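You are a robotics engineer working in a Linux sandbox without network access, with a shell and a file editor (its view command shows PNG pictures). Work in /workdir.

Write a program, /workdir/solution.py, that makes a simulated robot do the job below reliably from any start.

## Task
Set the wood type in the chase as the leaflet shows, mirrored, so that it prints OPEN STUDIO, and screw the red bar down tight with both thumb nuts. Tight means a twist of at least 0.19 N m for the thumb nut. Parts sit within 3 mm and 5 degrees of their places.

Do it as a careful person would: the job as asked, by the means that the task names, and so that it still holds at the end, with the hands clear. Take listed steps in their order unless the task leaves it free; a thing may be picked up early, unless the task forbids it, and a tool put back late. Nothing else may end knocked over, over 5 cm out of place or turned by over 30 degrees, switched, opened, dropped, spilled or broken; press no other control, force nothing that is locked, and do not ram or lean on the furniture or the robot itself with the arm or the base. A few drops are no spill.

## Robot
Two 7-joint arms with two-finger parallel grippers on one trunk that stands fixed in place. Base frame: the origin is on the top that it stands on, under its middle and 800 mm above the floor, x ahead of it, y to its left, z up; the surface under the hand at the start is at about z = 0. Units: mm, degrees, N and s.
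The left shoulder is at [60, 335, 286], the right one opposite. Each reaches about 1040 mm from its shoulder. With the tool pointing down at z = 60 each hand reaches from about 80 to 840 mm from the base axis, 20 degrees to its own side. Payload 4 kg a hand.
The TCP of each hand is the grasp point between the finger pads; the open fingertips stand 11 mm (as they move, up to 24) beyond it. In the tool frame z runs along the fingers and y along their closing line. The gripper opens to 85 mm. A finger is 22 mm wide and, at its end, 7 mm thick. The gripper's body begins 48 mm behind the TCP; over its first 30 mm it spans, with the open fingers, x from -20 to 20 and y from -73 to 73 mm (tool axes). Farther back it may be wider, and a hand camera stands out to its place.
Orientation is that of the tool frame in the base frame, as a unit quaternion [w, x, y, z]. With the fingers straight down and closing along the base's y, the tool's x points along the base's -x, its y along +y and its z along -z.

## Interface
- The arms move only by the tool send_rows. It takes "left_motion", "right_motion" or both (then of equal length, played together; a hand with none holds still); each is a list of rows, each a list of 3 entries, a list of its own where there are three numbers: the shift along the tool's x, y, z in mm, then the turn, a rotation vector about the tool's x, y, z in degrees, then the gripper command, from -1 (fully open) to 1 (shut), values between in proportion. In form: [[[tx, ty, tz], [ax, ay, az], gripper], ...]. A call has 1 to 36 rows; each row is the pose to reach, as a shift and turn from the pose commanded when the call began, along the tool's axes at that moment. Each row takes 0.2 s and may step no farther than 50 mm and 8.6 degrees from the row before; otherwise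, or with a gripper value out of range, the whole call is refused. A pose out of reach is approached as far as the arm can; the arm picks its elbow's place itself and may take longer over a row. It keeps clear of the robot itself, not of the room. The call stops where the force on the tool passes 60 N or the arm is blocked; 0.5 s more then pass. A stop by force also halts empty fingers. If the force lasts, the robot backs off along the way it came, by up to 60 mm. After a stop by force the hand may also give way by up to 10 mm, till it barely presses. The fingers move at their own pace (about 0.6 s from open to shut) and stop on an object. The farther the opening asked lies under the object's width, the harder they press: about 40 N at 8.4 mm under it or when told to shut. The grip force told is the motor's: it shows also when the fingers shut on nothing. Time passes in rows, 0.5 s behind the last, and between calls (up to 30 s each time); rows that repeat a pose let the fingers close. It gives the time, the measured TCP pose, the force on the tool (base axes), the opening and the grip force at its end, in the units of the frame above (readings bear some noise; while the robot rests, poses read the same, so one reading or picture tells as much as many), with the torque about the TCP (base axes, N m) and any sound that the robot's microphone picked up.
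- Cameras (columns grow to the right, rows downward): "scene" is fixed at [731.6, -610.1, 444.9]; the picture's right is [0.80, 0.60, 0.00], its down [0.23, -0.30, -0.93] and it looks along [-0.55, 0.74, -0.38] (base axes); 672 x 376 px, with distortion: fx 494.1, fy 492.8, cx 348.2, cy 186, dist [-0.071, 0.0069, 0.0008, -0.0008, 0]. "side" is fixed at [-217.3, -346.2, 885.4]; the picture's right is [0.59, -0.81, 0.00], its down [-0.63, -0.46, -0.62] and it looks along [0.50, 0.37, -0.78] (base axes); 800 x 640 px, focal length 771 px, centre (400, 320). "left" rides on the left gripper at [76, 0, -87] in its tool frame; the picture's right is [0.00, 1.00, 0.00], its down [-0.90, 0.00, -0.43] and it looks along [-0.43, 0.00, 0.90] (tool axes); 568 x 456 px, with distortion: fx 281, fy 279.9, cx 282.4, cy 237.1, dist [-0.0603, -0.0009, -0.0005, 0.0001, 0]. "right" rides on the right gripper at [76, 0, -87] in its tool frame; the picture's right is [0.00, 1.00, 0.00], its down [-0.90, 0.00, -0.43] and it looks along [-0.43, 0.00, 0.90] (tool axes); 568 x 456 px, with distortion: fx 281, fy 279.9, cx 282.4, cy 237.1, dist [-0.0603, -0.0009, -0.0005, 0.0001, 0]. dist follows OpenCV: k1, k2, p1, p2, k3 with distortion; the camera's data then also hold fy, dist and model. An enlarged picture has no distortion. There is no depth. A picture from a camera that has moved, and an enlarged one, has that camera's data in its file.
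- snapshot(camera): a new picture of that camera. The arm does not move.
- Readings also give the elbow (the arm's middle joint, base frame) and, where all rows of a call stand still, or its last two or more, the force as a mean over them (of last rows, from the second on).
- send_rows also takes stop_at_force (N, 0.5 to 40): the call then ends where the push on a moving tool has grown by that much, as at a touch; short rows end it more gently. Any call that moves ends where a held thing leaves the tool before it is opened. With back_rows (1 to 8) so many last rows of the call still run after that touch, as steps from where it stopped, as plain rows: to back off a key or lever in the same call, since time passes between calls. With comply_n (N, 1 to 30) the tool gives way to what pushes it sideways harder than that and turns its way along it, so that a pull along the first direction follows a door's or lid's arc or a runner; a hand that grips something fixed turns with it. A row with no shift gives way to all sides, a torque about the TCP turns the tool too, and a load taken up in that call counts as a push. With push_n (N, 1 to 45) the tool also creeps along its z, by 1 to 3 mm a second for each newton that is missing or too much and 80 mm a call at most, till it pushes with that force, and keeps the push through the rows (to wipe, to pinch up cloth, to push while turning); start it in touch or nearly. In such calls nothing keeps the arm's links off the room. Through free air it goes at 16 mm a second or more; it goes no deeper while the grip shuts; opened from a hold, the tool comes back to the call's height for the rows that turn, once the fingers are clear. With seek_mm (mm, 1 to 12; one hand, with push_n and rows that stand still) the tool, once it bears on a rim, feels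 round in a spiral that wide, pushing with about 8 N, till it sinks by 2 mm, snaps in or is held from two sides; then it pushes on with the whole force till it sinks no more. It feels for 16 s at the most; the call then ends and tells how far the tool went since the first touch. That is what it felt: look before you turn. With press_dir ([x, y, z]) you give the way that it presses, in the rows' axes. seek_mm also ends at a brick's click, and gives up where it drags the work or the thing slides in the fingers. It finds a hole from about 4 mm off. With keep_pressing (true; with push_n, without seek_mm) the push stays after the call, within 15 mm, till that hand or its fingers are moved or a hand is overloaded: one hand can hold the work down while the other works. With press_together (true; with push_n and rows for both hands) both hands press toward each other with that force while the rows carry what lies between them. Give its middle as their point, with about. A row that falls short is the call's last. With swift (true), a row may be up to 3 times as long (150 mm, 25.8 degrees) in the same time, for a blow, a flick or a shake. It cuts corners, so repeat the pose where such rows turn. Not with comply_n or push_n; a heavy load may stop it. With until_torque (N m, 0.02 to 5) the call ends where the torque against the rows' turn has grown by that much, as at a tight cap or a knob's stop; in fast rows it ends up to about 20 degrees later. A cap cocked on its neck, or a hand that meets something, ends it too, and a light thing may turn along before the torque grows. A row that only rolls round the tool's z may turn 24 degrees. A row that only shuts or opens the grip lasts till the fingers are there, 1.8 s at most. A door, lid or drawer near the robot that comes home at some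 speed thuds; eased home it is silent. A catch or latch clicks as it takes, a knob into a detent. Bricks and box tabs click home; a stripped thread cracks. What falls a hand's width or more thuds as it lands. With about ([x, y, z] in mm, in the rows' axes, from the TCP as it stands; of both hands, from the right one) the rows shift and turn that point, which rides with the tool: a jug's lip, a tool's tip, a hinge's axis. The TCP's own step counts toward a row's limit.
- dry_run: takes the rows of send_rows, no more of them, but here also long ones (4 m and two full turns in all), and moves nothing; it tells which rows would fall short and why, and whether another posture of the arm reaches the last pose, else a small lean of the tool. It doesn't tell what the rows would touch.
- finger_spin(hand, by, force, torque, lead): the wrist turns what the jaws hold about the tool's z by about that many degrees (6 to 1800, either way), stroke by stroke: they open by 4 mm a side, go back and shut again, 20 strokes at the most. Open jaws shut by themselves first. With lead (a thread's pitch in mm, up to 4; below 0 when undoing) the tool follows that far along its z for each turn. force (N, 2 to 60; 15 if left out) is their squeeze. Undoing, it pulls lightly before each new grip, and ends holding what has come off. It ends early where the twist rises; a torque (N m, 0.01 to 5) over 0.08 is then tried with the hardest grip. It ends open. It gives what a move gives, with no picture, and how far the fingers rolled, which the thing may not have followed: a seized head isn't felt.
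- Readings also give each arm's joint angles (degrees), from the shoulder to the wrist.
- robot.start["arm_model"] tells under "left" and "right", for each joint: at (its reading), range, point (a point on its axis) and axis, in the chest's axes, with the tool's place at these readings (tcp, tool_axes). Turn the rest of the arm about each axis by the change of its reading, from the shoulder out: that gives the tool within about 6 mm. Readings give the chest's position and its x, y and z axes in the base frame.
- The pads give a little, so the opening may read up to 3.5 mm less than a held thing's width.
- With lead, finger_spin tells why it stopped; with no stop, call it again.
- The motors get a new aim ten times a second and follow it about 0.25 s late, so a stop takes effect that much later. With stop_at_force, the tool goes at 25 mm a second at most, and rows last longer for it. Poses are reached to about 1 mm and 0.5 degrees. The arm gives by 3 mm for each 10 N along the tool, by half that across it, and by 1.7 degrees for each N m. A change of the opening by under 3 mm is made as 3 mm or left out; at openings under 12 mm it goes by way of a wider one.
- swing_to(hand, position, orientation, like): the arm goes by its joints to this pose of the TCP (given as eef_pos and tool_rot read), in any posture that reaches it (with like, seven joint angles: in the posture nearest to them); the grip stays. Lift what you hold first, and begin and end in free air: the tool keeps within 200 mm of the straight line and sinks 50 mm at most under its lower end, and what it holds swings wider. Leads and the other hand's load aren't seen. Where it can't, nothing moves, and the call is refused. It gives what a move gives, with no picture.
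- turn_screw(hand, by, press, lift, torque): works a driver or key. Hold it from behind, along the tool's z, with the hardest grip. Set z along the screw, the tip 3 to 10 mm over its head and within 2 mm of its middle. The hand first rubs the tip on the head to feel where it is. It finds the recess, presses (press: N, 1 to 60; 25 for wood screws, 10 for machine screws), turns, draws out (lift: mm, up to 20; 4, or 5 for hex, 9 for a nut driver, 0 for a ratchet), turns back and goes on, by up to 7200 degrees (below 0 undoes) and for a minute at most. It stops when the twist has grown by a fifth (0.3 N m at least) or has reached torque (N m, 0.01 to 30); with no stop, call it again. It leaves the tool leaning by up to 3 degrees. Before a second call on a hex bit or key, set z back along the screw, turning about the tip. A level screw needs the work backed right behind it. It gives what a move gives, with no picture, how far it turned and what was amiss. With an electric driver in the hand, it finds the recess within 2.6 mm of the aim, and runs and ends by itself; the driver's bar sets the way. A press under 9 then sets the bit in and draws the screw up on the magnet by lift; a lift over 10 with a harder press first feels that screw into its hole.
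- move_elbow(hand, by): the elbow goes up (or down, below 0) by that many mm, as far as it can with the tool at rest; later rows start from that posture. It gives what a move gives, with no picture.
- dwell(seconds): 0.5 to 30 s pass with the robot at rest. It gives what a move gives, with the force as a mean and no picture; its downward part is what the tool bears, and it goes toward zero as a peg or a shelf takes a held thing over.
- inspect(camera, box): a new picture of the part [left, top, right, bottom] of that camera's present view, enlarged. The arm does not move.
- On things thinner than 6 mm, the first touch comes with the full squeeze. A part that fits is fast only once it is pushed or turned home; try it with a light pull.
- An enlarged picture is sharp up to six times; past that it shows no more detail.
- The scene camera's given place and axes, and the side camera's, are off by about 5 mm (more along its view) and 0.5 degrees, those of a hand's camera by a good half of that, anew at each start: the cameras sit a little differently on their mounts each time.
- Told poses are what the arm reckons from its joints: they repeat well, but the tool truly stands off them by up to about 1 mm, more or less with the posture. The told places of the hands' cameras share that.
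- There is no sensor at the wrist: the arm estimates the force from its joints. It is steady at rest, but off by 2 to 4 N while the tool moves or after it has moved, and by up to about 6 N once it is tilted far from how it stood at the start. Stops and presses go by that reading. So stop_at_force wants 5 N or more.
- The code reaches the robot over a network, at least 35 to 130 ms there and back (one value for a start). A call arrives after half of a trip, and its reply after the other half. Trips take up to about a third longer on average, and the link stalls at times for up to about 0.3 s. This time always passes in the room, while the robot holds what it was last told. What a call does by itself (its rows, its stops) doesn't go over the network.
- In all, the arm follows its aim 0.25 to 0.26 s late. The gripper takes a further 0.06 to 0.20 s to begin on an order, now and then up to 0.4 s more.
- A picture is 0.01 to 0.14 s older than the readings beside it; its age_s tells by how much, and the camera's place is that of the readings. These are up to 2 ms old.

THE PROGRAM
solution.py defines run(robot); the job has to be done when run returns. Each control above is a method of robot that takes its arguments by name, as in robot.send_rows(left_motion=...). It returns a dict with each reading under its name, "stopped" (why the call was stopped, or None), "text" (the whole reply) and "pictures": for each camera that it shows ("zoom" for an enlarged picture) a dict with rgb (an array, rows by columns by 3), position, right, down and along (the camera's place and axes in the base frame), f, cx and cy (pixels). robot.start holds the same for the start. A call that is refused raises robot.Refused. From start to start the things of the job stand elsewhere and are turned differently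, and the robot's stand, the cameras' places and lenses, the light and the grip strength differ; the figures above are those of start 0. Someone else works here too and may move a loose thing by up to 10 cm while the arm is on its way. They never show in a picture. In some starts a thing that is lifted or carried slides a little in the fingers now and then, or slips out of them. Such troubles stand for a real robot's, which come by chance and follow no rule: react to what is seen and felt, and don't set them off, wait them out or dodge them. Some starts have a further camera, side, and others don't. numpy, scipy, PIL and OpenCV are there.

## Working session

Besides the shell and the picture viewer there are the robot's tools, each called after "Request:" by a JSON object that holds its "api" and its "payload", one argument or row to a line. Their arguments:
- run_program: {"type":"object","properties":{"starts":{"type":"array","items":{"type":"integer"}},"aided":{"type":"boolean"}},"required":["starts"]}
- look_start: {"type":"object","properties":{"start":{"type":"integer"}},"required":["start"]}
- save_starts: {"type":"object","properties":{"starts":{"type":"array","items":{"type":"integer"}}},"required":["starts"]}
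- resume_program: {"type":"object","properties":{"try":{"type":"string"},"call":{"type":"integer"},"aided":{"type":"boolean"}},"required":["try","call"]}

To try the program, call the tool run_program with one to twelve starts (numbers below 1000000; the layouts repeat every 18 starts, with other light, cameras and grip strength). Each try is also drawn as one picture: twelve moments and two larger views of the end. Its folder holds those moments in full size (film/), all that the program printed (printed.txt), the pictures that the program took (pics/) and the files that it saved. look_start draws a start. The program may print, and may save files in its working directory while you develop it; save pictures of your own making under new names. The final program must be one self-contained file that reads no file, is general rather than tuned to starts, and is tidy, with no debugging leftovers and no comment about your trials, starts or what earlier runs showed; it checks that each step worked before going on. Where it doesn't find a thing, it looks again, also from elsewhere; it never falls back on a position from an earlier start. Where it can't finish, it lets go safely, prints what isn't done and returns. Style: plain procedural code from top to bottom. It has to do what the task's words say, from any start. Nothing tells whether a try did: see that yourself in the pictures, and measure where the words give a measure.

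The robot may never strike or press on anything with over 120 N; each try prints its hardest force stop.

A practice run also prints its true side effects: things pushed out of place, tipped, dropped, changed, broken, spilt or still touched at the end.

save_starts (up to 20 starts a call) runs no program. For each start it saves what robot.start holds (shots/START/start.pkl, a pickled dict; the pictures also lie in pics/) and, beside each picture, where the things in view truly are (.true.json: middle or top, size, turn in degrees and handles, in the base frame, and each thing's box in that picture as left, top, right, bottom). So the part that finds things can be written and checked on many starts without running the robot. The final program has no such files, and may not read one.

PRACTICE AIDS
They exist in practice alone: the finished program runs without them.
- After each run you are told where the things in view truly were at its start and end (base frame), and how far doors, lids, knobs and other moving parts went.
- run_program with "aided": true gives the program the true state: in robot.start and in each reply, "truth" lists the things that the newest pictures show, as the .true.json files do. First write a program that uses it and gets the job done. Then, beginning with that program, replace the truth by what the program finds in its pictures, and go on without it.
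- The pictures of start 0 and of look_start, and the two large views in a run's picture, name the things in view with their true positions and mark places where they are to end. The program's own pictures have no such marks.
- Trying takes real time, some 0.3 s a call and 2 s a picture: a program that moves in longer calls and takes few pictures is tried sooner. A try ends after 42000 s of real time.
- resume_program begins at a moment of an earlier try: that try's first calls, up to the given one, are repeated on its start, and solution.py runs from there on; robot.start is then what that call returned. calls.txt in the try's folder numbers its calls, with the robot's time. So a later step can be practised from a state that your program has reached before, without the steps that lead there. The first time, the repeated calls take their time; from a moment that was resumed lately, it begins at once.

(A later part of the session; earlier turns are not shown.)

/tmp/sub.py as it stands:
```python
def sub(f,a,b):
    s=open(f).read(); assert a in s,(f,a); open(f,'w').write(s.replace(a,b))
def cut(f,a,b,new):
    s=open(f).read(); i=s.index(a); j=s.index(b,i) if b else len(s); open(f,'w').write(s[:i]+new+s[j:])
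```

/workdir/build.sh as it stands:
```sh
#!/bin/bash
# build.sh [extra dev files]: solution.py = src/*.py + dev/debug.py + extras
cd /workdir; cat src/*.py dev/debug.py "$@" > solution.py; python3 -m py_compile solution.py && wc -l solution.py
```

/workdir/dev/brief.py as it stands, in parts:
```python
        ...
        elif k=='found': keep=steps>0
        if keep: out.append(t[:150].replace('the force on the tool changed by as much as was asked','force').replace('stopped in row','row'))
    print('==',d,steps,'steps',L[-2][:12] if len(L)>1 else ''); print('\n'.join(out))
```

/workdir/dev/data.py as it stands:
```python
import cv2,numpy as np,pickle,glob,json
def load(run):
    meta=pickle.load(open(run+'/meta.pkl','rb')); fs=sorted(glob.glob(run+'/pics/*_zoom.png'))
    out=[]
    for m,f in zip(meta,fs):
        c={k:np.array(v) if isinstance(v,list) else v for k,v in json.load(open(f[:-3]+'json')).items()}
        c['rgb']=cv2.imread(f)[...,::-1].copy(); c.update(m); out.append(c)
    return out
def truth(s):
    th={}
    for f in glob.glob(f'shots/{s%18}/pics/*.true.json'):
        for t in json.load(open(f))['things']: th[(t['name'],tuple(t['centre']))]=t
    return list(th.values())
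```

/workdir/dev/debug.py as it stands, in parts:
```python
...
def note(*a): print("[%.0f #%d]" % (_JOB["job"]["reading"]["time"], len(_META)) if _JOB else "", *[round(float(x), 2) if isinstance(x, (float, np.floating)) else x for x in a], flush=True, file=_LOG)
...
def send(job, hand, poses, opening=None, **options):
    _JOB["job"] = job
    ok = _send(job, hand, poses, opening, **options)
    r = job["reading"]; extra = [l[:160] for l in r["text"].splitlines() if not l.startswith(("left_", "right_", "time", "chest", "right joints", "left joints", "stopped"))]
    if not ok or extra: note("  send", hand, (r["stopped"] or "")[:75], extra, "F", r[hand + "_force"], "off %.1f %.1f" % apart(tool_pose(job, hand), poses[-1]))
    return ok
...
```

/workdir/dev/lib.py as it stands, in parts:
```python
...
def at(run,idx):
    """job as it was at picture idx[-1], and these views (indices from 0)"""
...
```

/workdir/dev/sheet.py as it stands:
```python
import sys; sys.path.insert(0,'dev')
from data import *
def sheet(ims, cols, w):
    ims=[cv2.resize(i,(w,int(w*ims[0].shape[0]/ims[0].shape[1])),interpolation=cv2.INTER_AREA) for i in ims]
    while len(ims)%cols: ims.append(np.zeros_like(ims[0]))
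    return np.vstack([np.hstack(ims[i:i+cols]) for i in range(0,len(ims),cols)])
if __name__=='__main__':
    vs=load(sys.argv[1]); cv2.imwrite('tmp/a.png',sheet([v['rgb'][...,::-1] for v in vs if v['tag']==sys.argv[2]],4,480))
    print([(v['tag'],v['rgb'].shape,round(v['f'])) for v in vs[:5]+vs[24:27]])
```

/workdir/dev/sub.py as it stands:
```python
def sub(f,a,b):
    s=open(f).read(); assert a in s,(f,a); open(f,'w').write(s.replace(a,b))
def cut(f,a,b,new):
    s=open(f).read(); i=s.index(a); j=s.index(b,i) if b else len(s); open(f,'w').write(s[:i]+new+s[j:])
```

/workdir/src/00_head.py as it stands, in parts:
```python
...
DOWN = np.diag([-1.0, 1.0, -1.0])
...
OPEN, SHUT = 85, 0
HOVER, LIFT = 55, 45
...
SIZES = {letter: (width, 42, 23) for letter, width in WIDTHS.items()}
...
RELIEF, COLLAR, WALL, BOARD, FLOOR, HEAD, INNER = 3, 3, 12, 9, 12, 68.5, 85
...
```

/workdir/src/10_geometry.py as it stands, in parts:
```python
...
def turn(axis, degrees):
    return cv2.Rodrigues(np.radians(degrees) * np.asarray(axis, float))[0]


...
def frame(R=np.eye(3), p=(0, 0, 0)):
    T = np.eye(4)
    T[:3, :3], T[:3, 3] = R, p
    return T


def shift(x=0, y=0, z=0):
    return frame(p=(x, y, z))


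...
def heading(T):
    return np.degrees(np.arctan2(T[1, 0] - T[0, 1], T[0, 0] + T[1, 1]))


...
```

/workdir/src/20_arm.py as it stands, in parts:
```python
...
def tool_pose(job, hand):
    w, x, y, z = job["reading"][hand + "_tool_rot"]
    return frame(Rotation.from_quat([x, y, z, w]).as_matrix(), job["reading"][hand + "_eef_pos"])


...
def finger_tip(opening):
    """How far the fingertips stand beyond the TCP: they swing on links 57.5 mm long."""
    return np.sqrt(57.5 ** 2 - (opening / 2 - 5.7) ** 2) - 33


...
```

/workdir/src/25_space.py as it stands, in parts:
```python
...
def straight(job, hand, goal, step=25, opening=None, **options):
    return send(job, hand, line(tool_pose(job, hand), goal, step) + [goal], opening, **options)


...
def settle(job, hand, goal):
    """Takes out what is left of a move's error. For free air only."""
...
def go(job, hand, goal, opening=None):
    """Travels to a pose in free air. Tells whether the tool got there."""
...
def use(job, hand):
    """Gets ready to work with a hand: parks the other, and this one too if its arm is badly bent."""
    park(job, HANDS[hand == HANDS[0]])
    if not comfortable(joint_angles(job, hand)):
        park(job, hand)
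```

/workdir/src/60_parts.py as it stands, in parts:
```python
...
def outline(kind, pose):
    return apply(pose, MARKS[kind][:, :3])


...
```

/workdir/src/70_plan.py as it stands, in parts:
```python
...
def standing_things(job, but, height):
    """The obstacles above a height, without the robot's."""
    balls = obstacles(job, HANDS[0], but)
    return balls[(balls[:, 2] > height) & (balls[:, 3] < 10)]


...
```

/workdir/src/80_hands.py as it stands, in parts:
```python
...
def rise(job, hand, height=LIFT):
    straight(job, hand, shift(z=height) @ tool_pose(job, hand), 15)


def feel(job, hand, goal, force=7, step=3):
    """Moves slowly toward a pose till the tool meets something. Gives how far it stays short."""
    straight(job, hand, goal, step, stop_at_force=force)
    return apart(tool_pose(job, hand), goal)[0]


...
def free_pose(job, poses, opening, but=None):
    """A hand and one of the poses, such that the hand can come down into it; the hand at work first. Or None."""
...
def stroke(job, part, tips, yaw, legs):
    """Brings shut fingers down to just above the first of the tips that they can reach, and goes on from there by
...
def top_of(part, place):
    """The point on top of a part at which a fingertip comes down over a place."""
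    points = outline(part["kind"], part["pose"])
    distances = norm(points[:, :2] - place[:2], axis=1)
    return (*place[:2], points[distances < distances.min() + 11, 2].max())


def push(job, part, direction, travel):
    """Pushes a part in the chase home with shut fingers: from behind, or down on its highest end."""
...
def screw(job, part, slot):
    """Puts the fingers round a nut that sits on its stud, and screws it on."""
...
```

```bash
cd /workdir && sed -n '/^def stroke/,/^def screw/p' src/80_hands.py
```

```text
def stroke(job, part, tips, yaw, legs):
    """Brings shut fingers down to just above the first of the tips that they can reach, and goes on from there by
    each leg (a shift and the force that ends it). Tells whether they got there.
    """
    for tip in tips:
        way = free_pose(job, [frame(turn(Z, yaw + more) @ DOWN, tip) @ shift(z=-finger_tip(SHUT)) for more in (0, 180)], SHUT, part)
        if way is not None:
            hand, start = way[0], shift(z=4) @ way[1]
            use(job, hand)
            if not go(job, hand, shift(z=HOVER) @ start, SHUT):
                return False
            settle(job, hand, shift(z=HOVER) @ start)
            arrived = feel(job, hand, start, 7, 5) < 1.5
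            if arrived:
                settle(job, hand, start)
                for leg, force in legs:
                    short = feel(job, hand, frame(p=leg) @ tool_pose(job, hand), force, 1)
                    note("   stroke", part["kind"], leg, short, job["reading"][hand + "_force"])
            rise(job, hand)
            part["sure"] = False
            return arrived
    return False


def top_of(part, place):
    """The point on top of a part at which a fingertip comes down over a place."""
    points = outline(part["kind"], part["pose"])
    distances = norm(points[:, :2] - place[:2], axis=1)
    return (*place[:2], points[distances < distances.min() + 11, 2].max())


def push(job, part, direction, travel):
    """Pushes a part in the chase home with shut fingers: from behind, or down on its highest end."""
    points, middle = outline(part["kind"], part["pose"]), part["pose"][:3, 3]
    if direction[2] < 0:
        tips = [top_of(part, middle + k * (points[points[:, 2].argmax()] - middle)) for k in (0.75, 0.6, 0)]
        pushed = stroke(job, part, tips, heading(job["chase"]), [((travel + 7) * direction, 8)])
    else:
        lead = SIZES[part["kind"]][np.abs(direction @ part["pose"][:3, :3]).argmax()] / 2
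        gap = -((points - middle) @ direction).min() - lead + 3
        tip = (middle - (lead + gap + 11) * direction) * (1, 1, 0) + (FLOOR + 4) * Z
        legs = [(-4 * Z, 7), ((gap + travel + 1) * direction, 6), (-4 * direction, 10)]
        pushed = stroke(job, part, [tip], np.degrees(np.arctan2(direction[1], direction[0])), legs)
    part["pose"] = frame(p=pushed * travel * direction) @ part["pose"]


def drag(job, part):
    """Draws a part a little toward the most open side, with shut fingers pressing on its top."""
    things = KDTree(standing_things(job, part, 1)[:, :2])
    points, middle = outline(part["kind"], part["pose"]), part["pose"][:3, 3]
    yaw = max(range(0, 360, 15), key=lambda yaw: sum(
        things.query((points + way * turn(Z, yaw) @ X)[:, :2])[0].min() for way in (10, 20, 30)))
    direction = turn(Z, yaw) @ X
    tips = [top_of(part, middle + ahead * direction) for ahead in (0, 3, 6, 9)]
    if stroke(job, part, tips, yaw + 90, [(-9 * Z, 6), (30 * direction, 15)]):
        part["pose"] = frame(p=30 * direction) @ part["pose"]


def screw(job, part, slot):
```

```bash
cd /workdir && python3 - <<'EOF'
exec(open('dev/sub.py').read())
cut('src/80_hands.py','def stroke(','def top_of(','''def point_at(job, part, tips, yaw):
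    """Brings shut fingers to 4 mm above the first of some points at a part that they can reach. Gives the hand, or None."""
    for tip in tips:
        way = free_pose(job, [frame(turn(Z, yaw + more) @ DOWN, tip) @ shift(z=-finger_tip(SHUT)) for more in (0, 180)], SHUT, part)
        if way is not None:
            hand, start = way[0], shift(z=4) @ way[1]
            use(job, hand)
            if go(job, hand, shift(z=HOVER) @ start, SHUT):
                settle(job, hand, shift(z=HOVER) @ start)
                if feel(job, hand, start, 7, 5) < 2:
                    settle(job, hand, start)
                    return hand
                rise(job, hand)
            break
    return None


def nudge(job, hand, offset):
    """Moves the tool gently by an offset, or till it meets something."""
    short = feel(job, hand, frame(p=offset) @ tool_pose(job, hand), 6, 1)
    note("   stroke", offset, short, job["reading"][hand + "_force"])


''')
cut('src/80_hands.py','def push(','def screw(','''def push(job, part, direction, travel):
    """Pushes a part in the chase home with shut fingers: down on its highest end, or from behind."""
    points, middle = outline(part["kind"], part["pose"]), part["pose"][:3, 3]
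    if direction[2] < 0:
        tips = [top_of(part, middle + k * (points[points[:, 2].argmax()] - middle)) for k in (0.75, 0.6, 0)]
        hand, legs = point_at(job, part, tips, heading(job["chase"])), [(travel + 7) * direction]
    else:
        back = ((middle - points) @ direction).max() + 3
        gap = back - SIZES[part["kind"]][np.abs(direction @ part["pose"][:3, :3]).argmax()] / 2
        tip = (*(middle - (back + 11) * direction)[:2], FLOOR + 4)
        hand = point_at(job, part, [tip], np.degrees(np.arctan2(direction[1], direction[0])))
        legs = [-4 * Z, (gap + travel + 1) * direction, -5 * direction]
    if hand is not None:
        for leg in legs:
            nudge(job, hand, leg)
        rise(job, hand)
        part.update(pose=frame(p=travel * direction) @ part["pose"], sure=False)


def drag(job, part):
    """Draws a part a little toward the most open side, with shut fingers pressing on its top."""
    things = KDTree(standing_things(job, part, 1)[:, :2])
    points, middle = outline(part["kind"], part["pose"]), part["pose"][:3, 3]
    yaw = max(range(0, 360, 15), key=lambda yaw: sum(
        things.query((points + way * turn(Z, yaw) @ X)[:, :2])[0].min() for way in (5, 15, 25)))
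    direction = turn(Z, yaw) @ X
    hand = point_at(job, part, [top_of(part, middle + ahead * direction) for ahead in (0, 3, 6, 9)], yaw + 90)
    if hand is not None:
        nudge(job, hand, -9 * Z)
        send(job, hand, [tool_pose(job, hand)] * 5, push_n=8)
        straight(job, hand, frame(p=25 * direction) @ tool_pose(job, hand), 1.5, push_n=8)
        rise(job, hand)
        part.update(pose=frame(p=20 * direction) @ part["pose"], sure=False)


''')
EOF
python3 dev/mkresume.py runs/018_start34 144 'for kind in ("strip", "I", "nut", "U"):
    part = [p for p in job["parts"] if p["kind"] == kind][-1]
    examine(job, part); before = part["pose"]; drag(job, part); note("want", (part["pose"] - before)[:3, 3]); ok = examine(job, part)
    note("got", ok, ok and (part["pose"] - before)[:3, 3])
return'
```

```text
1769 solution.py
```

Request:
{"api": "resume_program", "payload": {
  "try": "018_start34",
  "call": 367
}}

```text
start 34: the program ran to its end; ended at 657 s after 91 calls; force stops 0; side effects: none; picture: runs/022_start34/film.png
truly, at the start (base frame, mm): blank spacer middle [265.0, -284.0, 17.0], turned -60.0 degrees; letter o block middle [197.0, 210.0, 21.0], turned -90.0 degrees; letter p block middle [281.0, -146.0, 21.0], turned -90.0 degrees; letter e block middle [165.0, 156.0, 21.0], turned 117.0 degrees; letter n block middle [365.0, -210.0, 21.0], turned -90.0 degrees; blank spacer middle [193.0, -317.0, 15.0], turned -8.0 degrees; letter s block middle [239.0, -388.0, 12.0], turned -125.0 degrees; letter t block middle [281.0, 210.0, 21.0], turned -90.0 degrees; letter u block middle [398.0, -148.0, 21.0], turned -114.0 degrees; letter d block middle [46.0, -161.0, 12.0], turned 49.0 degrees; letter i block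 middle [281.0, 146.0, 21.0], turned -90.0 degrees; letter o block middle [247.0, 286.0, 21.0], turned 121.0 degrees; spacing strip middle [385.0, 0.0, 17.0], turned -90.0 degrees; red foot bar middle [367.0, 212.0, 14.0], turned -90.0 degrees; thumb nut middle [408.0, 367.0, 7.0], turned -175.0 degrees; thumb nut middle [379.0, -305.0, 16.0], turned 60.0 degrees
truly, at the end (base frame, mm): blank spacer middle [302.0, -74.0, 20.0], turned -90.0 degrees; letter o block middle [302.0, -46.0, 24.0], turned -90.0 degrees; letter p block middle [302.0, -13.0, 24.0], turned -91.0 degrees; letter e block middle [302.0, 16.0, 24.0], turned -90.0 degrees; letter n block middle [302.0, 46.0, 24.0], turned -90.0 degrees; blank spacer middle [302.0, 74.0, 20.0], turned 90.0 degrees; letter s block middle [239.0, -388.0, 12.0], turned -125.0 degrees; letter t block middle [281.0, 210.0, 21.0], turned -90.0 degrees; letter u block middle [384.0, -148.0, 21.0], turned -114.0 degrees; letter d block middle [46.0, -161.0, 12.0], turned 49.0 degrees; letter i block middle [270.0, 146.0, 21.0], turned -90.0 degrees; letter o block middle [247.0, 286.0, 21.0], turned 121.0 degrees; spacing strip middle [380.0, 12.0, 15.0], turned -91.0 degrees; red foot bar middle [367.0, 212.0, 14.0], turned -90.0 degrees; thumb nut middle [402.0, 389.0, 7.0], turned -175.0 degrees; thumb nut middle [379.0, -305.0, 16.0], turned 60.0 degrees
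```

```bash
cd /workdir; sed -E 's/ +/ /g; s/the force on the tool changed by as much as/force/' $(ls -d runs/*_start34 | tail -1)/log.txt | grep -v -E " chase|recheck" | cut -c1-170 | head -40
```

```text
[528 #2] recognise strip as strip 0.87 0.87 [0. 0. 0. 0. 0. 0.] 88
[543 #2] send right stopped in row 9 (right hand): force [] F [-0.4, 0.0, 2.6] off 4.4 0.0
[543 #2] stroke [-0. -0. -9.] 4.45 [-0.4, 0.0, 2.6]
[550 #2] want [17.32 10. 0. ]
[554 #4] recognise strip as strip 0.92 0.46 [-2.5 -0.11 -2.82 -3.11 -0.21 -0.13] 85
[554 #4] got True [20.17 12.46 -0.18]
[564 #6] recognise I as I 0.88 0.87 [ 0.15 -0.23 1.4 0. 0. -0.07] 0
[579 #6] send left stopped in row 6 (left hand): force w [] F [-0.8, 0.0, -1.1] off 4.9 0.2
[579 #6] stroke [-0. -0. -9.] 4.91 [-0.8, 0.0, -1.1]
[587 #6] want [-20. 0. 0.]
[590 #8] recognise I as I 0.89 0.51 [-0.8 9.61 0.89 0. 0. -0.08] 0
[590 #8] got True [-10.36 0.93 0. ]
[595 #10] recognise nut as nut 0.74 0.73 [ 0.04 0.13 0.76 0. 0. -31.09] 0
[611 #10] send left stopped in row 8 (left hand): force w [] F [1.1, -0.4, -0.9] off 5.1 0.0
[611 #10] stroke [-0. -0. -9.] 5.11 [1.1, -0.4, -0.9]
[618 #10] want [-5.18 19.32 0. ]
[622 #12] recognise nut as nut 0.79 0.5 [ -3.53 -2.4 1.24 -0. 0. -172.34] 0
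[622 #12] got True [-5.81 23.26 -0. ]
[631 #14] recognise U as U 0.89 0.89 [-0.27 0.22 1.21 0. -0. 0.14] 0
[646 #14] send right stopped in row 8 (right hand): force [] F [-0.3, -0.5, 2.7] off 4.6 0.0
[646 #14] stroke [-0. -0. -9.] 4.61 [-0.3, -0.5, 2.7]
[653 #14] want [-20. 0. 0.]
[656 #16] recognise U as U 0.91 0.36 [-3.06 5.58 0.79 -0. -0. 0.04] 0
[656 #16] got True [-13.64 0.36 0. ]
```

```bash
cd /workdir && ./build.sh
```

```text
1753 solution.py
```

Request:
{"api": "run_program", "payload": {
  "starts": [36,37,39,41,42,44]
}}

```text
start 36: the program ran to its end; ended at 2712 s after 1539 calls; force stops 0; side effects: none; picture: runs/023_start36/film.png
truly, at the start (base frame, mm): blank spacer middle [344.0, -52.0, 17.0], turned 133.0 degrees; letter o block middle [140.0, 306.0, 17.0], turned -4.0 degrees; letter p block middle [284.0, -61.0, 21.0], turned 101.0 degrees; letter e block middle [224.0, 261.0, 21.0], turned -63.0 degrees; letter n block middle [378.0, -145.0, 21.0], turned -74.0 degrees; blank spacer middle [173.0, -252.0, 8.0], turned 175.0 degrees; letter s block middle [74.0, -160.0, 12.0], turned 57.0 degrees; letter t block middle [281.0, 310.0, 21.0], turned -90.0 degrees; letter u block middle [400.0, -75.0, 21.0], turned -164.0 degrees; letter d block middle [170.0, -129.0, 21.0], turned -12.0 degrees; letter i block middle [441.0, 298.0, 7.0], turned -142.0 degrees; letter o block middle [217.0, 396.0, 21.0], turned -99.0 degrees; spacing strip middle [385.0, 100.0, 17.0], turned -90.0 degrees; red foot bar middle [367.0, 312.0, 14.0], turned -90.0 degrees; thumb nut middle [291.0, 255.0, 16.0], turned -103.0 degrees; thumb nut middle [319.0, -189.0, 16.0], turned -69.0 degrees
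truly, at the end (base frame, mm): blank spacer middle [270.0, 26.0, 20.0], turned 54.0 degrees; letter o block middle [286.0, 48.0, 24.0], turned 54.0 degrees; letter p block middle [305.0, 74.0, 24.0], turned -126.0 degrees; letter e block middle [322.0, 97.0, 24.0], turned -126.0 degrees; letter n block middle [339.0, 121.0, 24.0], turned -126.0 degrees; blank spacer middle [355.0, 143.0, 20.0], turned 54.0 degrees; letter s block middle [227.0, 61.0, 24.0], turned 54.0 degrees; letter t block middle [244.0, 84.0, 24.0], turned -126.0 degrees; letter u block middle [262.0, 108.0, 24.0], turned -126.0 degrees; letter d block middle [280.0, 133.0, 24.0], turned -126.0 degrees; letter i block middle [294.0, 152.0, 24.0], turned -126.0 degrees; letter o block middle [307.0, 171.0, 24.0], turned -126.0 degrees; spacing strip middle [291.0, 101.0, 20.0], turned -126.0 degrees; red foot bar middle [232.0, 145.0, 16.0], turned -126.0 degrees; thumb nut middle [197.0, 116.0, 27.0], turned -152.0 degrees; thumb nut middle [249.0, 187.0, 29.0], turned -84.0 degrees
Not done: spacer, O, spacer, N, E, P, strip, S, T, O, I, D, U, bar, nut, nut

start 37: the program ran to its end; ended at 1648 s after 849 calls; force stops 0; side effects: none; picture: runs/023_start37/film.png
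truly, at the start (base frame, mm): blank spacer middle [281.0, -110.0, 17.0], turned -90.0 degrees; letter o block middle [197.0, 310.0, 21.0], turned -90.0 degrees; letter p block middle [281.0, -46.0, 21.0], turned -90.0 degrees; letter e block middle [217.0, 251.0, 21.0], turned 124.0 degrees; letter n block middle [391.0, -193.0, 21.0], turned 89.0 degrees; blank spacer middle [189.0, -229.0, 13.0], turned 160.0 degrees; letter s block middle [246.0, -300.0, 12.0], turned 5.0 degrees; letter t block middle [384.0, 463.0, 12.0], turned -7.0 degrees; letter u block middle [367.0, -97.0, 21.0], turned -27.0 degrees; letter d block middle [77.0, -69.0, 12.0], turned -72.0 degrees; letter i block middle [281.0, 246.0, 21.0], turned -90.0 degrees; letter o block middle [221.0, 404.0, 21.0], turned 101.0 degrees; spacing strip middle [385.0, 100.0, 17.0], turned -90.0 degrees; red foot bar middle [367.0, 312.0, 14.0], turned -90.0 degrees; thumb nut middle [274.0, 455.0, 7.0], turned -176.0 degrees; thumb nut middle [356.0, -28.0, 16.0], turned -176.0 degrees
truly, at the end (base frame, mm): blank spacer middle [299.0, 25.0, 20.0], turned -90.0 degrees; letter o block middle [299.0, 54.0, 24.0], turned -90.0 degrees; letter p block middle [300.0, 86.0, 24.0], turned -90.0 degrees; letter e block middle [300.0, 115.0, 24.0], turned -90.0 degrees; letter n block middle [300.0, 146.0, 24.0], turned 90.0 degrees; blank spacer middle [301.0, 173.0, 20.0], turned 90.0 degrees; letter s block middle [244.0, 30.0, 24.0], turned 90.0 degrees; letter t block middle [244.0, 58.0, 24.0], turned -90.0 degrees; letter u block middle [244.0, 88.0, 24.0], turned -90.0 degrees; letter d block middle [245.0, 121.0, 24.0], turned -91.0 degrees; letter i block middle [245.0, 144.0, 24.0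], turned -90.0 degrees; letter o block middle [245.0, 167.0, 24.0], turned 90.0 degrees; spacing strip middle [272.0, 100.0, 20.0], turned -91.0 degrees; red foot bar middle [200.0, 100.0, 16.0], turned -91.0 degrees; thumb nut middle [189.0, 144.0, 27.0], turned 148.0 degrees; thumb nut middle [188.0, 56.0, 27.0], turned 178.0 degrees
The type is set and both nuts are tight.

start 39: the program ran to its end; ended at 2192 s after 1196 calls; force stops 0; side effects: none; picture: runs/023_start39/film.png
truly, at the start (base frame, mm): blank spacer middle [281.0, -110.0, 17.0], turned -90.0 degrees; letter o block middle [197.0, 310.0, 21.0], turned -90.0 degrees; letter p block middle [281.0, -46.0, 21.0], turned -90.0 degrees; letter e block middle [150.0, 253.0, 20.0], turned 117.0 degrees; letter n block middle [308.0, -174.0, 21.0], turned -16.0 degrees; blank spacer middle [26.0, -204.0, 8.0], turned -172.0 degrees; letter s block middle [218.0, -117.0, 21.0], turned 100.0 degrees; letter t block middle [280.0, 499.0, 12.0], turned -84.0 degrees; letter u block middle [400.0, -66.0, 21.0], turned -88.0 degrees; letter d block middle [241.0, -228.0, 17.0], turned -136.0 degrees; letter i block middle [276.0, 323.0, 21.0], turned -150.0 degrees; letter o block middle [218.0, 407.0, 21.0], turned 109.0 degrees; spacing strip middle [385.0, 100.0, 17.0], turned -90.0 degrees; red foot bar middle [367.0, 312.0, 14.0], turned -90.0 degrees; thumb nut middle [287.0, 408.0, 16.0], turned -176.0 degrees; thumb nut middle [364.0, -161.0, 16.0], turned 46.0 degrees
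truly, at the end (base frame, mm): blank spacer middle [303.0, 27.0, 20.0], turned -89.0 degrees; letter o block middle [303.0, 56.0, 24.0], turned -89.0 degrees; letter p block middle [302.0, 88.0, 24.0], turned -89.0 degrees; letter e block middle [302.0, 117.0, 24.0], turned -89.0 degrees; letter n block middle [302.0, 147.0, 24.0], turned -89.0 degrees; blank spacer middle [301.0, 175.0, 20.0], turned -89.0 degrees; letter s block middle [248.0, 30.0, 24.0], turned 91.0 degrees; letter t block middle [247.0, 59.0, 24.0], turned -89.0 degrees; letter u block middle [247.0, 89.0, 24.0], turned -90.0 degrees; letter d block middle [247.0, 122.0, 24.0], turned -89.0 degrees; letter i block middle [247.0, 144.0, 24.0], turned 91.0 degrees; letter o block middle [246.0, 168.0, 24.0], turned 91.0 degrees; spacing strip middle [275.0, 100.0, 20.0], turned -89.0 degrees; red foot bar middle [202.0, 99.0, 16.0], turned -90.0 degrees; thumb nut middle [168.0, 175.0, 21.0], turned -93.0 degrees; thumb nut middle [191.0, 56.0, 27.0], turned 46.0 degrees
Not done: nut

start 41: the program ran to its end; ended at 1623 s after 951 calls; force stops 0; side effects: none; picture: runs/023_start41/film.png
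truly, at the start (base frame, mm): blank spacer middle [422.0, -134.0, 17.0], turned 31.0 degrees; letter o block middle [226.0, 242.0, 21.0], turned 51.0 degrees; letter p block middle [458.0, -207.0, 21.0], turned 134.0 degrees; letter e block middle [247.0, 146.0, 21.0], turned -90.0 degrees; letter n block middle [307.0, -206.0, 21.0], turned -84.0 degrees; blank spacer middle [205.0, -314.0, 16.0], turned 143.0 degrees; letter s block middle [175.0, -172.0, 12.0], turned 78.0 degrees; letter t block middle [349.0, 379.0, 12.0], turned -141.0 degrees; letter u block middle [397.0, -289.0, 21.0], turned 9.0 degrees; letter d block middle [136.0, -249.0, 12.0], turned -88.0 degrees; letter i block middle [354.0, 140.0, 21.0], turned -38.0 degrees; letter o block middle [229.0, 309.0, 21.0], turned -136.0 degrees; spacing strip middle [435.0, 0.0, 17.0], turned -90.0 degrees; red foot bar middle [417.0, 212.0, 14.0], turned -90.0 degrees; thumb nut middle [323.0, 249.0, 16.0], turned 15.0 degrees; thumb nut middle [397.0, -192.0, 16.0], turned -116.0 degrees
truly, at the end (base frame, mm): blank spacer middle [351.0, -74.0, 20.0], turned 90.0 degrees; letter o block middle [351.0, -46.0, 24.0], turned 90.0 degrees; letter p block middle [351.0, -14.0, 24.0], turned -90.0 degrees; letter e block middle [351.0, 16.0, 24.0], turned -90.0 degrees; letter n block middle [351.0, 46.0, 24.0], turned -90.0 degrees; blank spacer middle [351.0, 74.0, 20.0], turned 90.0 degrees; letter s block middle [296.0, -71.0, 24.0], turned 90.0 degrees; letter t block middle [296.0, -41.0, 24.0], turned -90.0 degrees; letter u block middle [295.0, -11.0, 24.0], turned -90.0 degrees; letter d block middle [296.0, 21.0, 24.0], turned -90.0 degrees; letter i block middle [296.0, 44.0, 24.0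], turned -90.0 degrees; letter o block middle [296.0, 67.0, 24.0], turned -90.0 degrees; spacing strip middle [323.0, 0.0, 20.0], turned -90.0 degrees; red foot bar middle [250.0, -1.0, 16.0], turned -90.0 degrees; thumb nut middle [239.0, 43.0, 27.0], turned -2.0 degrees; thumb nut middle [239.0, -45.0, 27.0], turned -132.0 degrees
The type is set and both nuts are tight.

start 42: the program ran to its end; ended at 1460 s after 813 calls; force stops 0; side effects: none; picture: runs/023_start42/film.png
truly, at the start (base frame, mm): blank spacer middle [475.0, -179.0, 14.0], turned -114.0 degrees; letter o block middle [265.0, 262.0, 21.0], turned -69.0 degrees; letter p block middle [348.0, -107.0, 21.0], turned -146.0 degrees; letter e block middle [283.0, 184.0, 21.0], turned 178.0 degrees; letter n block middle [415.0, -160.0, 21.0], turned -90.0 degrees; blank spacer middle [250.0, -277.0, 12.0], turned -66.0 degrees; letter s block middle [190.0, -167.0, 17.0], turned -64.0 degrees; letter t block middle [350.0, 239.0, 21.0], turned -118.0 degrees; letter u block middle [398.0, -222.0, 21.0], turned -60.0 degrees; letter d block middle [262.0, -157.0, 21.0], turned 19.0 degrees; letter i block middle [331.0, 196.0, 21.0], turned -90.0 degrees; letter o block middle [247.0, 324.0, 21.0], turned -90.0 degrees; spacing strip middle [435.0, 50.0, 17.0], turned -90.0 degrees; red foot bar middle [417.0, 262.0, 14.0], turned -90.0 degrees; thumb nut middle [331.0, 324.0, 16.0], turned -90.0 degrees; thumb nut middle [399.0, -75.0, 16.0], turned 83.0 degrees
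truly, at the end (base frame, mm): blank spacer middle [354.0, -25.0, 20.0], turned -90.0 degrees; letter o block middle [353.0, 3.0, 24.0], turned -90.0 degrees; letter p block middle [353.0, 36.0, 24.0], turned -90.0 degrees; letter e block middle [353.0, 66.0, 24.0], turned -90.0 degrees; letter n block middle [353.0, 95.0, 24.0], turned -90.0 degrees; blank spacer middle [353.0, 123.0, 20.0], turned -90.0 degrees; letter s block middle [298.0, -21.0, 24.0], turned -90.0 degrees; letter t block middle [298.0, 7.0, 24.0], turned -90.0 degrees; letter u block middle [298.0, 37.0, 24.0], turned -90.0 degrees; letter d block middle [298.0, 71.0, 24.0], turned -90.0 degrees; letter i block middle [298.0, 93.0, 24.0], turned -90.0 degrees; letter o block middle [298.0, 117.0, 24.0], turned -90.0 degrees; spacing strip middle [326.0, 49.0, 20.0], turned -90.0 degrees; red foot bar middle [252.0, 48.0, 16.0], turned -90.0 degrees; thumb nut middle [241.0, 93.0, 27.0], turned -108.0 degrees; thumb nut middle [242.0, 5.0, 27.0], turned 86.0 degrees
The type is set and both nuts are tight.

start 44: the program ran to its end; ended at 602 s after 438 calls; force stops 0; side effects: none; picture: runs/023_start44/film.png
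truly, at the start (base frame, mm): blank spacer middle [463.0, -177.0, 17.0], turned 7.0 degrees; letter o block middle [286.0, 268.0, 21.0], turned -153.0 degrees; letter p block middle [318.0, -173.0, 21.0], turned -59.0 degrees; letter e block middle [211.0, 251.0, 21.0], turned -66.0 degrees; letter n block middle [399.0, -230.0, 21.0], turned 72.0 degrees; blank spacer middle [141.0, -221.0, 8.0], turned -77.0 degrees; letter s block middle [191.0, -154.0, 16.0], turned -177.0 degrees; letter t block middle [479.0, 333.0, 16.0], turned -2.0 degrees; letter u block middle [477.0, -233.0, 18.0], turned 81.0 degrees; letter d block middle [297.0, -348.0, 12.0], turned -68.0 degrees; letter i block middle [331.0, 196.0, 21.0], turned -90.0 degrees; letter o block middle [211.0, 340.0, 21.0], turned 176.0 degrees; spacing strip middle [435.0, 50.0, 17.0], turned -90.0 degrees; red foot bar middle [417.0, 262.0, 14.0], turned -90.0 degrees; thumb nut middle [374.0, 426.0, 7.0], turned 67.0 degrees; thumb nut middle [474.0, -107.0, 11.0], turned -83.0 degrees
truly, at the end (base frame, mm): blank spacer middle [352.0, -24.0, 20.0], turned 90.0 degrees; letter o block middle [352.0, 5.0, 24.0], turned -90.0 degrees; letter p block middle [352.0, 38.0, 24.0], turned -90.0 degrees; letter e block middle [352.0, 67.0, 24.0], turned -90.0 degrees; letter n block middle [352.0, 97.0, 24.0], turned 90.0 degrees; blank spacer middle [352.0, 124.0, 20.0], turned -90.0 degrees; letter s block middle [191.0, -154.0, 16.0], turned -177.0 degrees; letter t block middle [479.0, 333.0, 16.0], turned -2.0 degrees; letter u block middle [477.0, -233.0, 18.0], turned 81.0 degrees; letter d block middle [297.0, -348.0, 12.0], turned -68.0 degrees; letter i block middle [331.0, 196.0,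 21.0], turned -90.0 degrees; letter o block middle [211.0, 340.0, 21.0], turned 176.0 degrees; spacing strip middle [435.0, 50.0, 17.0], turned -90.0 degrees; red foot bar middle [417.0, 262.0, 14.0], turned -90.0 degrees; thumb nut middle [374.0, 426.0, 7.0], turned 67.0 degrees; thumb nut middle [474.0, -107.0, 11.0], turned -83.0 degrees
Not done: strip, S, T, O, I, D, U, bar, nut, nut
```

```bash
cd /workdir; cat > dev/lg.sh <<'EOF'
#!/bin/bash
# lg.sh run from-pattern lines [exclude]
awk "/$2/{f=1} f" runs/$1/log.txt | sed -E 's/ +/ /g; s/the force on the tool changed by as much as/force/; s/\[ /[/g; s/ \]/]/g' | grep -v -E "${4:- chase|recheck}" | cut -c1-150 | head -$3
EOF
chmod +x dev/lg.sh; dev/lg.sh 023_start36 "nut step 1" 45 "recheck"; echo; dev/lg.sh 023_start44 "strip step 1" 24
```

```text
[1877 #276] nut step 1 [292.7 256.92 15.5]
[1883 #278] recognise nut as nut 0.77 0.76 [-0.03 -0.07 0.55 -0. 0. -21.92] 0
[1883 #278] plan nut final 0.0 10
[1893 #279] reach nut right 0.84 [-0.97 -0.7] 42
[1902 #279] gripped 26 25.8 [1.4, 0.1, -1.6]
[1906 #280] load [0.79 0.63] [0.72 -0.3 0.02 0. -0.07 -0.01]
[1906 #280] chase [-2.1 -0.7 -1.09 -0.01]
[1916 #280] landing nut [-0.05 -0.17 -0.16] [2.7, 2.6, -2.5]
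[1981 #280] spin None 950.0 None 2.5
[1991 #280] nut step 2 [191.36 58.19 32.54]
[1996 #282] chase [-1.31 -0.08 -0.66 -0.13]
[1996 #282] misfit [0.45 -0.33 4.61] 0.41
[1998 #283] reach nut right 0.75 [-0. 0.16] 36
[2074 #283] spin None 980.0 None 4.0
[2078 #283] no route right [191.2 58.5 94.2 -82.69 159.11 -0.36] [190. 58.8 97.9 68.77 166.34 0.36] [93.7 32.6 31.3 111.9 -23.9 41.6 -173.5]
[2078 #283] nut step 3 [190.46 58.26 28.11]
[2079 #283] no route right [191.2 58.4 94.2 -82.69 159.11 -0.36] [420. -570. 300. 127.28 127.28 0.] [93.7 32.6 31.3 111.9 -23.9 41.6 -173.4]
[2105 #285] chase [-0.25 0.03 -0.21 -0.16]
[2105 #285] misfit [0.55 -0.11 1.28] 0.28
[2107 #286] reach nut right 0.78 [-0.54 0.04] 36
[2138 #286] spin the twist at the wrist rose to the torque asked for 209.0 None 0.3
[2148 #286] nut step 4 [189.66 58.58 28.48]
[2152 #288] chase [-0.18 0.21 -0.33 -0.1]
[2152 #288] misfit [0.56 -0.14 0.61] 0.19
[2152 #288] nut step 1 [320.87 -189.87 15.5]
[2158 #290] recognise nut as nut 0.82 0.45 [-1.1 -2.79 -1.09 0. -0. 42.44] 0
[2158 #290] plan nut final 0.0 10
[2161 #291] reach nut right 0.82 [-0.12 -0.37] 42
[2174 #291] gripped 26 25.8 [-0.4, -0.5, -1.7]
[2179 #292] load [0.67 0.56] [0.16 0.39 -0.04 0. -0.07 -0.03]
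[2179 #292] chase [-0.18 0.11 0.11 0.06]
[2189 #292] landing nut [0.3 0.11 -0.09] [2.4, 0.5, 0.2]
[2252 #292] spin None 930.0 None 4.0
[2261 #292] nut step 2 [191.1 147.12 31.11]
[2272 #294] chase [1.62 0.37 -0.36 0.19]
[2272 #294] misfit [0.58 -0.04 4.63] 0.23
[2287 #295] reach nut right 0.74 [-2.45 -0.71] 36
[2362 #295] spin None 930.0 None 2.9
[2366 #295] no route right [190.2 145.9 97.1 -89.48 155.78 -0.72] [189.8 146.2 99.4 126.94 127.3 0.36] [93.8 40.6 30.4 94.6 -24.1 51.6 -174.6]
[2366 #295] nut step 3 [190.48 146.39 29.23]
[2367 #295] no route right [190.2 145.7 96.7 -89.48 155.78 -0.72] [420. -570. 300. 127.28 127.28 0.] [93.9 40.6 30.5 94.6 -24.1 51.6 -174.6]
[2390 #297] chase [-0.5 0.25 -0.25 0.09]
[2390 #297] recognise nut as nut 0.81 0.52 [3.4 1.56 -0.01 14.91 -1.92 -74.02] 14
[2390 #297] misfit [1.52 0.85 1.72] 14.0
[2390 #297] plan nut final 0.0 5

[451 #96] strip step 1 [405.6 -503.36 8.]
[457 #98] recognise strip as strip 0.62 0.55 [-7.78 1.88 -3.55 -0. -0. -3.48] 0
[457 #98] strip step 2 None
[464 #110] found strip 0.71 [408.41 -518.91 10.17] 79
[464 #110] strip step 3 [408.41 -518.91 10.17]
[475 #112] recognise strip as strip 0.64 0.47 [24.93 1.53 -2.39 6.88 0.87 1.45] 86
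[475 #112] strip step 4 None
[480 #120] found strip 0.75 [407.57 -534.54 10.21] 0
[480 #120] strip step 5 [407.66 -532.26 8.]
[488 #122] recognise strip as strip 0.63 0.54 [26.37 4.61 -2.25 1.21 -126.73 -126.73] 90
[488 #122] strip step 6 None
[494 #130] found strip 0.65 [410.88 -465.13 11.98] 5
[494 #130] strip step 7 [410.88 -465.13 11.98]
[503 #132] recognise strip as strip 0.64 0.53 [-17.58 1.46 -2.14 82.91 -1.97 5.52] 78
[503 #132] strip step 8 None
[510 #144] found strip 0.75 [375.63 -504.16 6.67] 90
[510 #144] strip step 9 [375.63 -504.16 6.67]
[521 #146] recognise strip as strip 0.63 0.63 [0. 0. 0. 0. 0. 0.] 90
[521 #146] strip step 10 None
[526 #154] found strip 0.69 [429.8 -545.61 8.43] 5
[526 #154] strip step 11 [430.51 -543.81 8.]
[535 #156] recognise strip as strip 0.7 0.49 [-19.71 -25.81 -0.25 90. 0.3 0.3] 90
[535 #156] plan strip staged 5.19 1
[550 #157] reach strip left 0.64 [-1.31 -4.19] 24.0
```

```bash
cd /workdir && dev/lg.sh 023_start36 "2390 #297. *plan" 26 "recheck"; echo; head -24 runs/023_start44/log.txt | sed -E 's/ +/ /g' | cut -c1-120;  dev/lg.sh 023_start44 "550 #157" 8
```

```text
[2390 #297] plan nut final 0.0 5
[2406 #297] nut step 4 [193.31 148.13 29.22]
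[2421 #299] chase [-0.01 0.04 -0.26 0.02]
[2421 #299] misfit [1.42 0.81 1.98] 13.98
[2421 #299] plan nut final 0.0 4
[2436 #300] reach nut right 0.64 [-3.08 -1.24] 34.0
[2449 #300] gripped 26.0 24.7 [2.2, 1.7, 1.0]
[2454 #301] load [0.33 0.57] [-4.65 0.37 5.99 -0.01 15.99 0.05]
[2454 #301] chase [-0.56 2.99 0.13 -0.07]
[2458 #301] send right stopped in row 4 (right hand): the held thing left the tool; the commanded [] F [1.2, 0.7, 0.2] off 2.0 0.1
[2458 #301] SLIPPED nut [350.19 240.4 63.19]
[2461 #301] nut step 5 None
[2492 #329] found nut 0.83 [277.01 202.53 27.97] 0
[2492 #329] nut step 6 [277.01 202.53 27.97]
[2509 #331] recognise nut as nut 0.79 0.77 [-0.01 0.03 -0.02 0.18 -0.6 142.73] 0
[2509 #331] plan nut final 0.0 1
[2520 #332] reach nut right 0.79 [-1.34 -0.14] 34
[2533 #332] gripped 26 25.8 [1.4, -0.3, -0.4]
[2536 #332] send right stopped in row 6 (right hand): the held thing left the tool; the commanded [] F [1.2, -0.1, -1.5] off 1.2 0.5
[2536 #332] SLIPPED nut [189.62 105.92 80.27]
[2539 #332] spacer step 4 [302.74 179.02 20.]
[2552 #334] chase [5.41 -0.75 0.22 -0.09]
[2552 #334] recognise spacer as spacer 0.42 0.13 [-1.6 -4.35 6.09 -26.39 4.01 143.29] 20
[2552 #334] spacer step 5 None
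[2580 #362] found nut 0.87 [248.79 187.28 29.76] 0
[2580 #362] found spacer 0.85 [355.24 143.71 20.15] 0

[125 #60] calibrate 35 [ 0.91 0.45 5.1 0.1 -0.29 0.06 -1.36 1.16 -3.44 0.01 0.04 -0.08] 0.31
[125 #60] chase [304.62 49.4 12. 0. 0. -0.03]
[125 #60] found bar 0.92 [417.44 261.53 12.85] 0
[125 #60] found O 0.89 [286.6 267.39 20.55] 0
[125 #60] found spacer 0.89 [ 462.84 -177.77 17.58] 0
[125 #60] found D 0.88 [ 297.18 -349.28 11.72] 0
[125 #60] found I 0.88 [331.45 195.37 19.64] 0
[125 #60] found U 0.87 [ 476.37 -233.94 17.66] 17
[125 #60] found N 0.87 [ 398.8 -230.78 20.21] 0
[125 #60] found O 0.87 [211.8 339.62 21.02] 0
[125 #60] found spacer 0.87 [ 141.31 -221.56 7.8 ] 0
[125 #60] found E 0.87 [211.47 250.57 20.44] 0
[125 #60] found P 0.86 [ 317.83 -173.88 20.11] 0
[125 #60] found nut 0.86 [374.4 425.01 6.61] 0
[125 #60] found T 0.85 [479.72 331.51 16.42] 23
[125 #60] found S 0.84 [ 191.17 -155.03 16.42] 25
[125 #60] found nut 0.79 [ 473.21 -107.99 11.42] 42
[125 #60] found strip 0.72 [ 405.65 -502.32 10.4 ] 0
[125 #60] spacer step 1 [ 462.9 -177.79 17. ]
[170 #62] recognise spacer as spacer 0.89 0.89 [0. 0. 0. 0. 0. 0.] 0
[170 #62] plan spacer final 0.0 4
[173 #63] reach spacer right 0.91 [0.35 0.39] 38.0
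[185 #63] gripped 22.0 21.8 [-1.3, 1.1, 1.7]
[190 #64] load [0.9 0.74] [-1.73 0.39 -0.11 0. -0.08 0.03]
[550 #157] reach strip left 0.64 [-1.31 -4.19] 24.0
[558 #157] strip step 12 [404.59 -526.82 7.75]
[570 #159] recognise strip as strip 0.59 0.59 [0. 0. 0. 0. 0. 0.] 90
[570 #159] strip step 13 None
[575 #167] found strip 0.68 [409.44 -497.7 25.24] 10
[575 #167] strip step 14 [409.44 -497.7 25.24]
[583 #169] recognise strip as strip 0.65 0.48 [-15.43 -3.64 -9.81 -8.86 -21.84 178.05] 14
[583 #169] strip step 15 None
```

```bash
cd /workdir && cat > dev/x.py <<'EOF'
exec(open('/workdir/dev/lib.py').read())
ims=[]
job,views=at('runs/023_start44',[96,97,156]); ims+=[v['rgb'][:450,:,::-1] for v in views]
job,views=at('runs/023_start36',[295,296,298]); ims+=[v['rgb'][:450,:,::-1] for v in views]
ims=[cv2.resize(i,(500,400)) for i in ims]
cv2.imwrite('tmp/a.png',np.vstack([np.hstack(ims[:3]),np.hstack(ims[3:])]))
EOF
python3 dev/x.py
```

```text
(no output)
```

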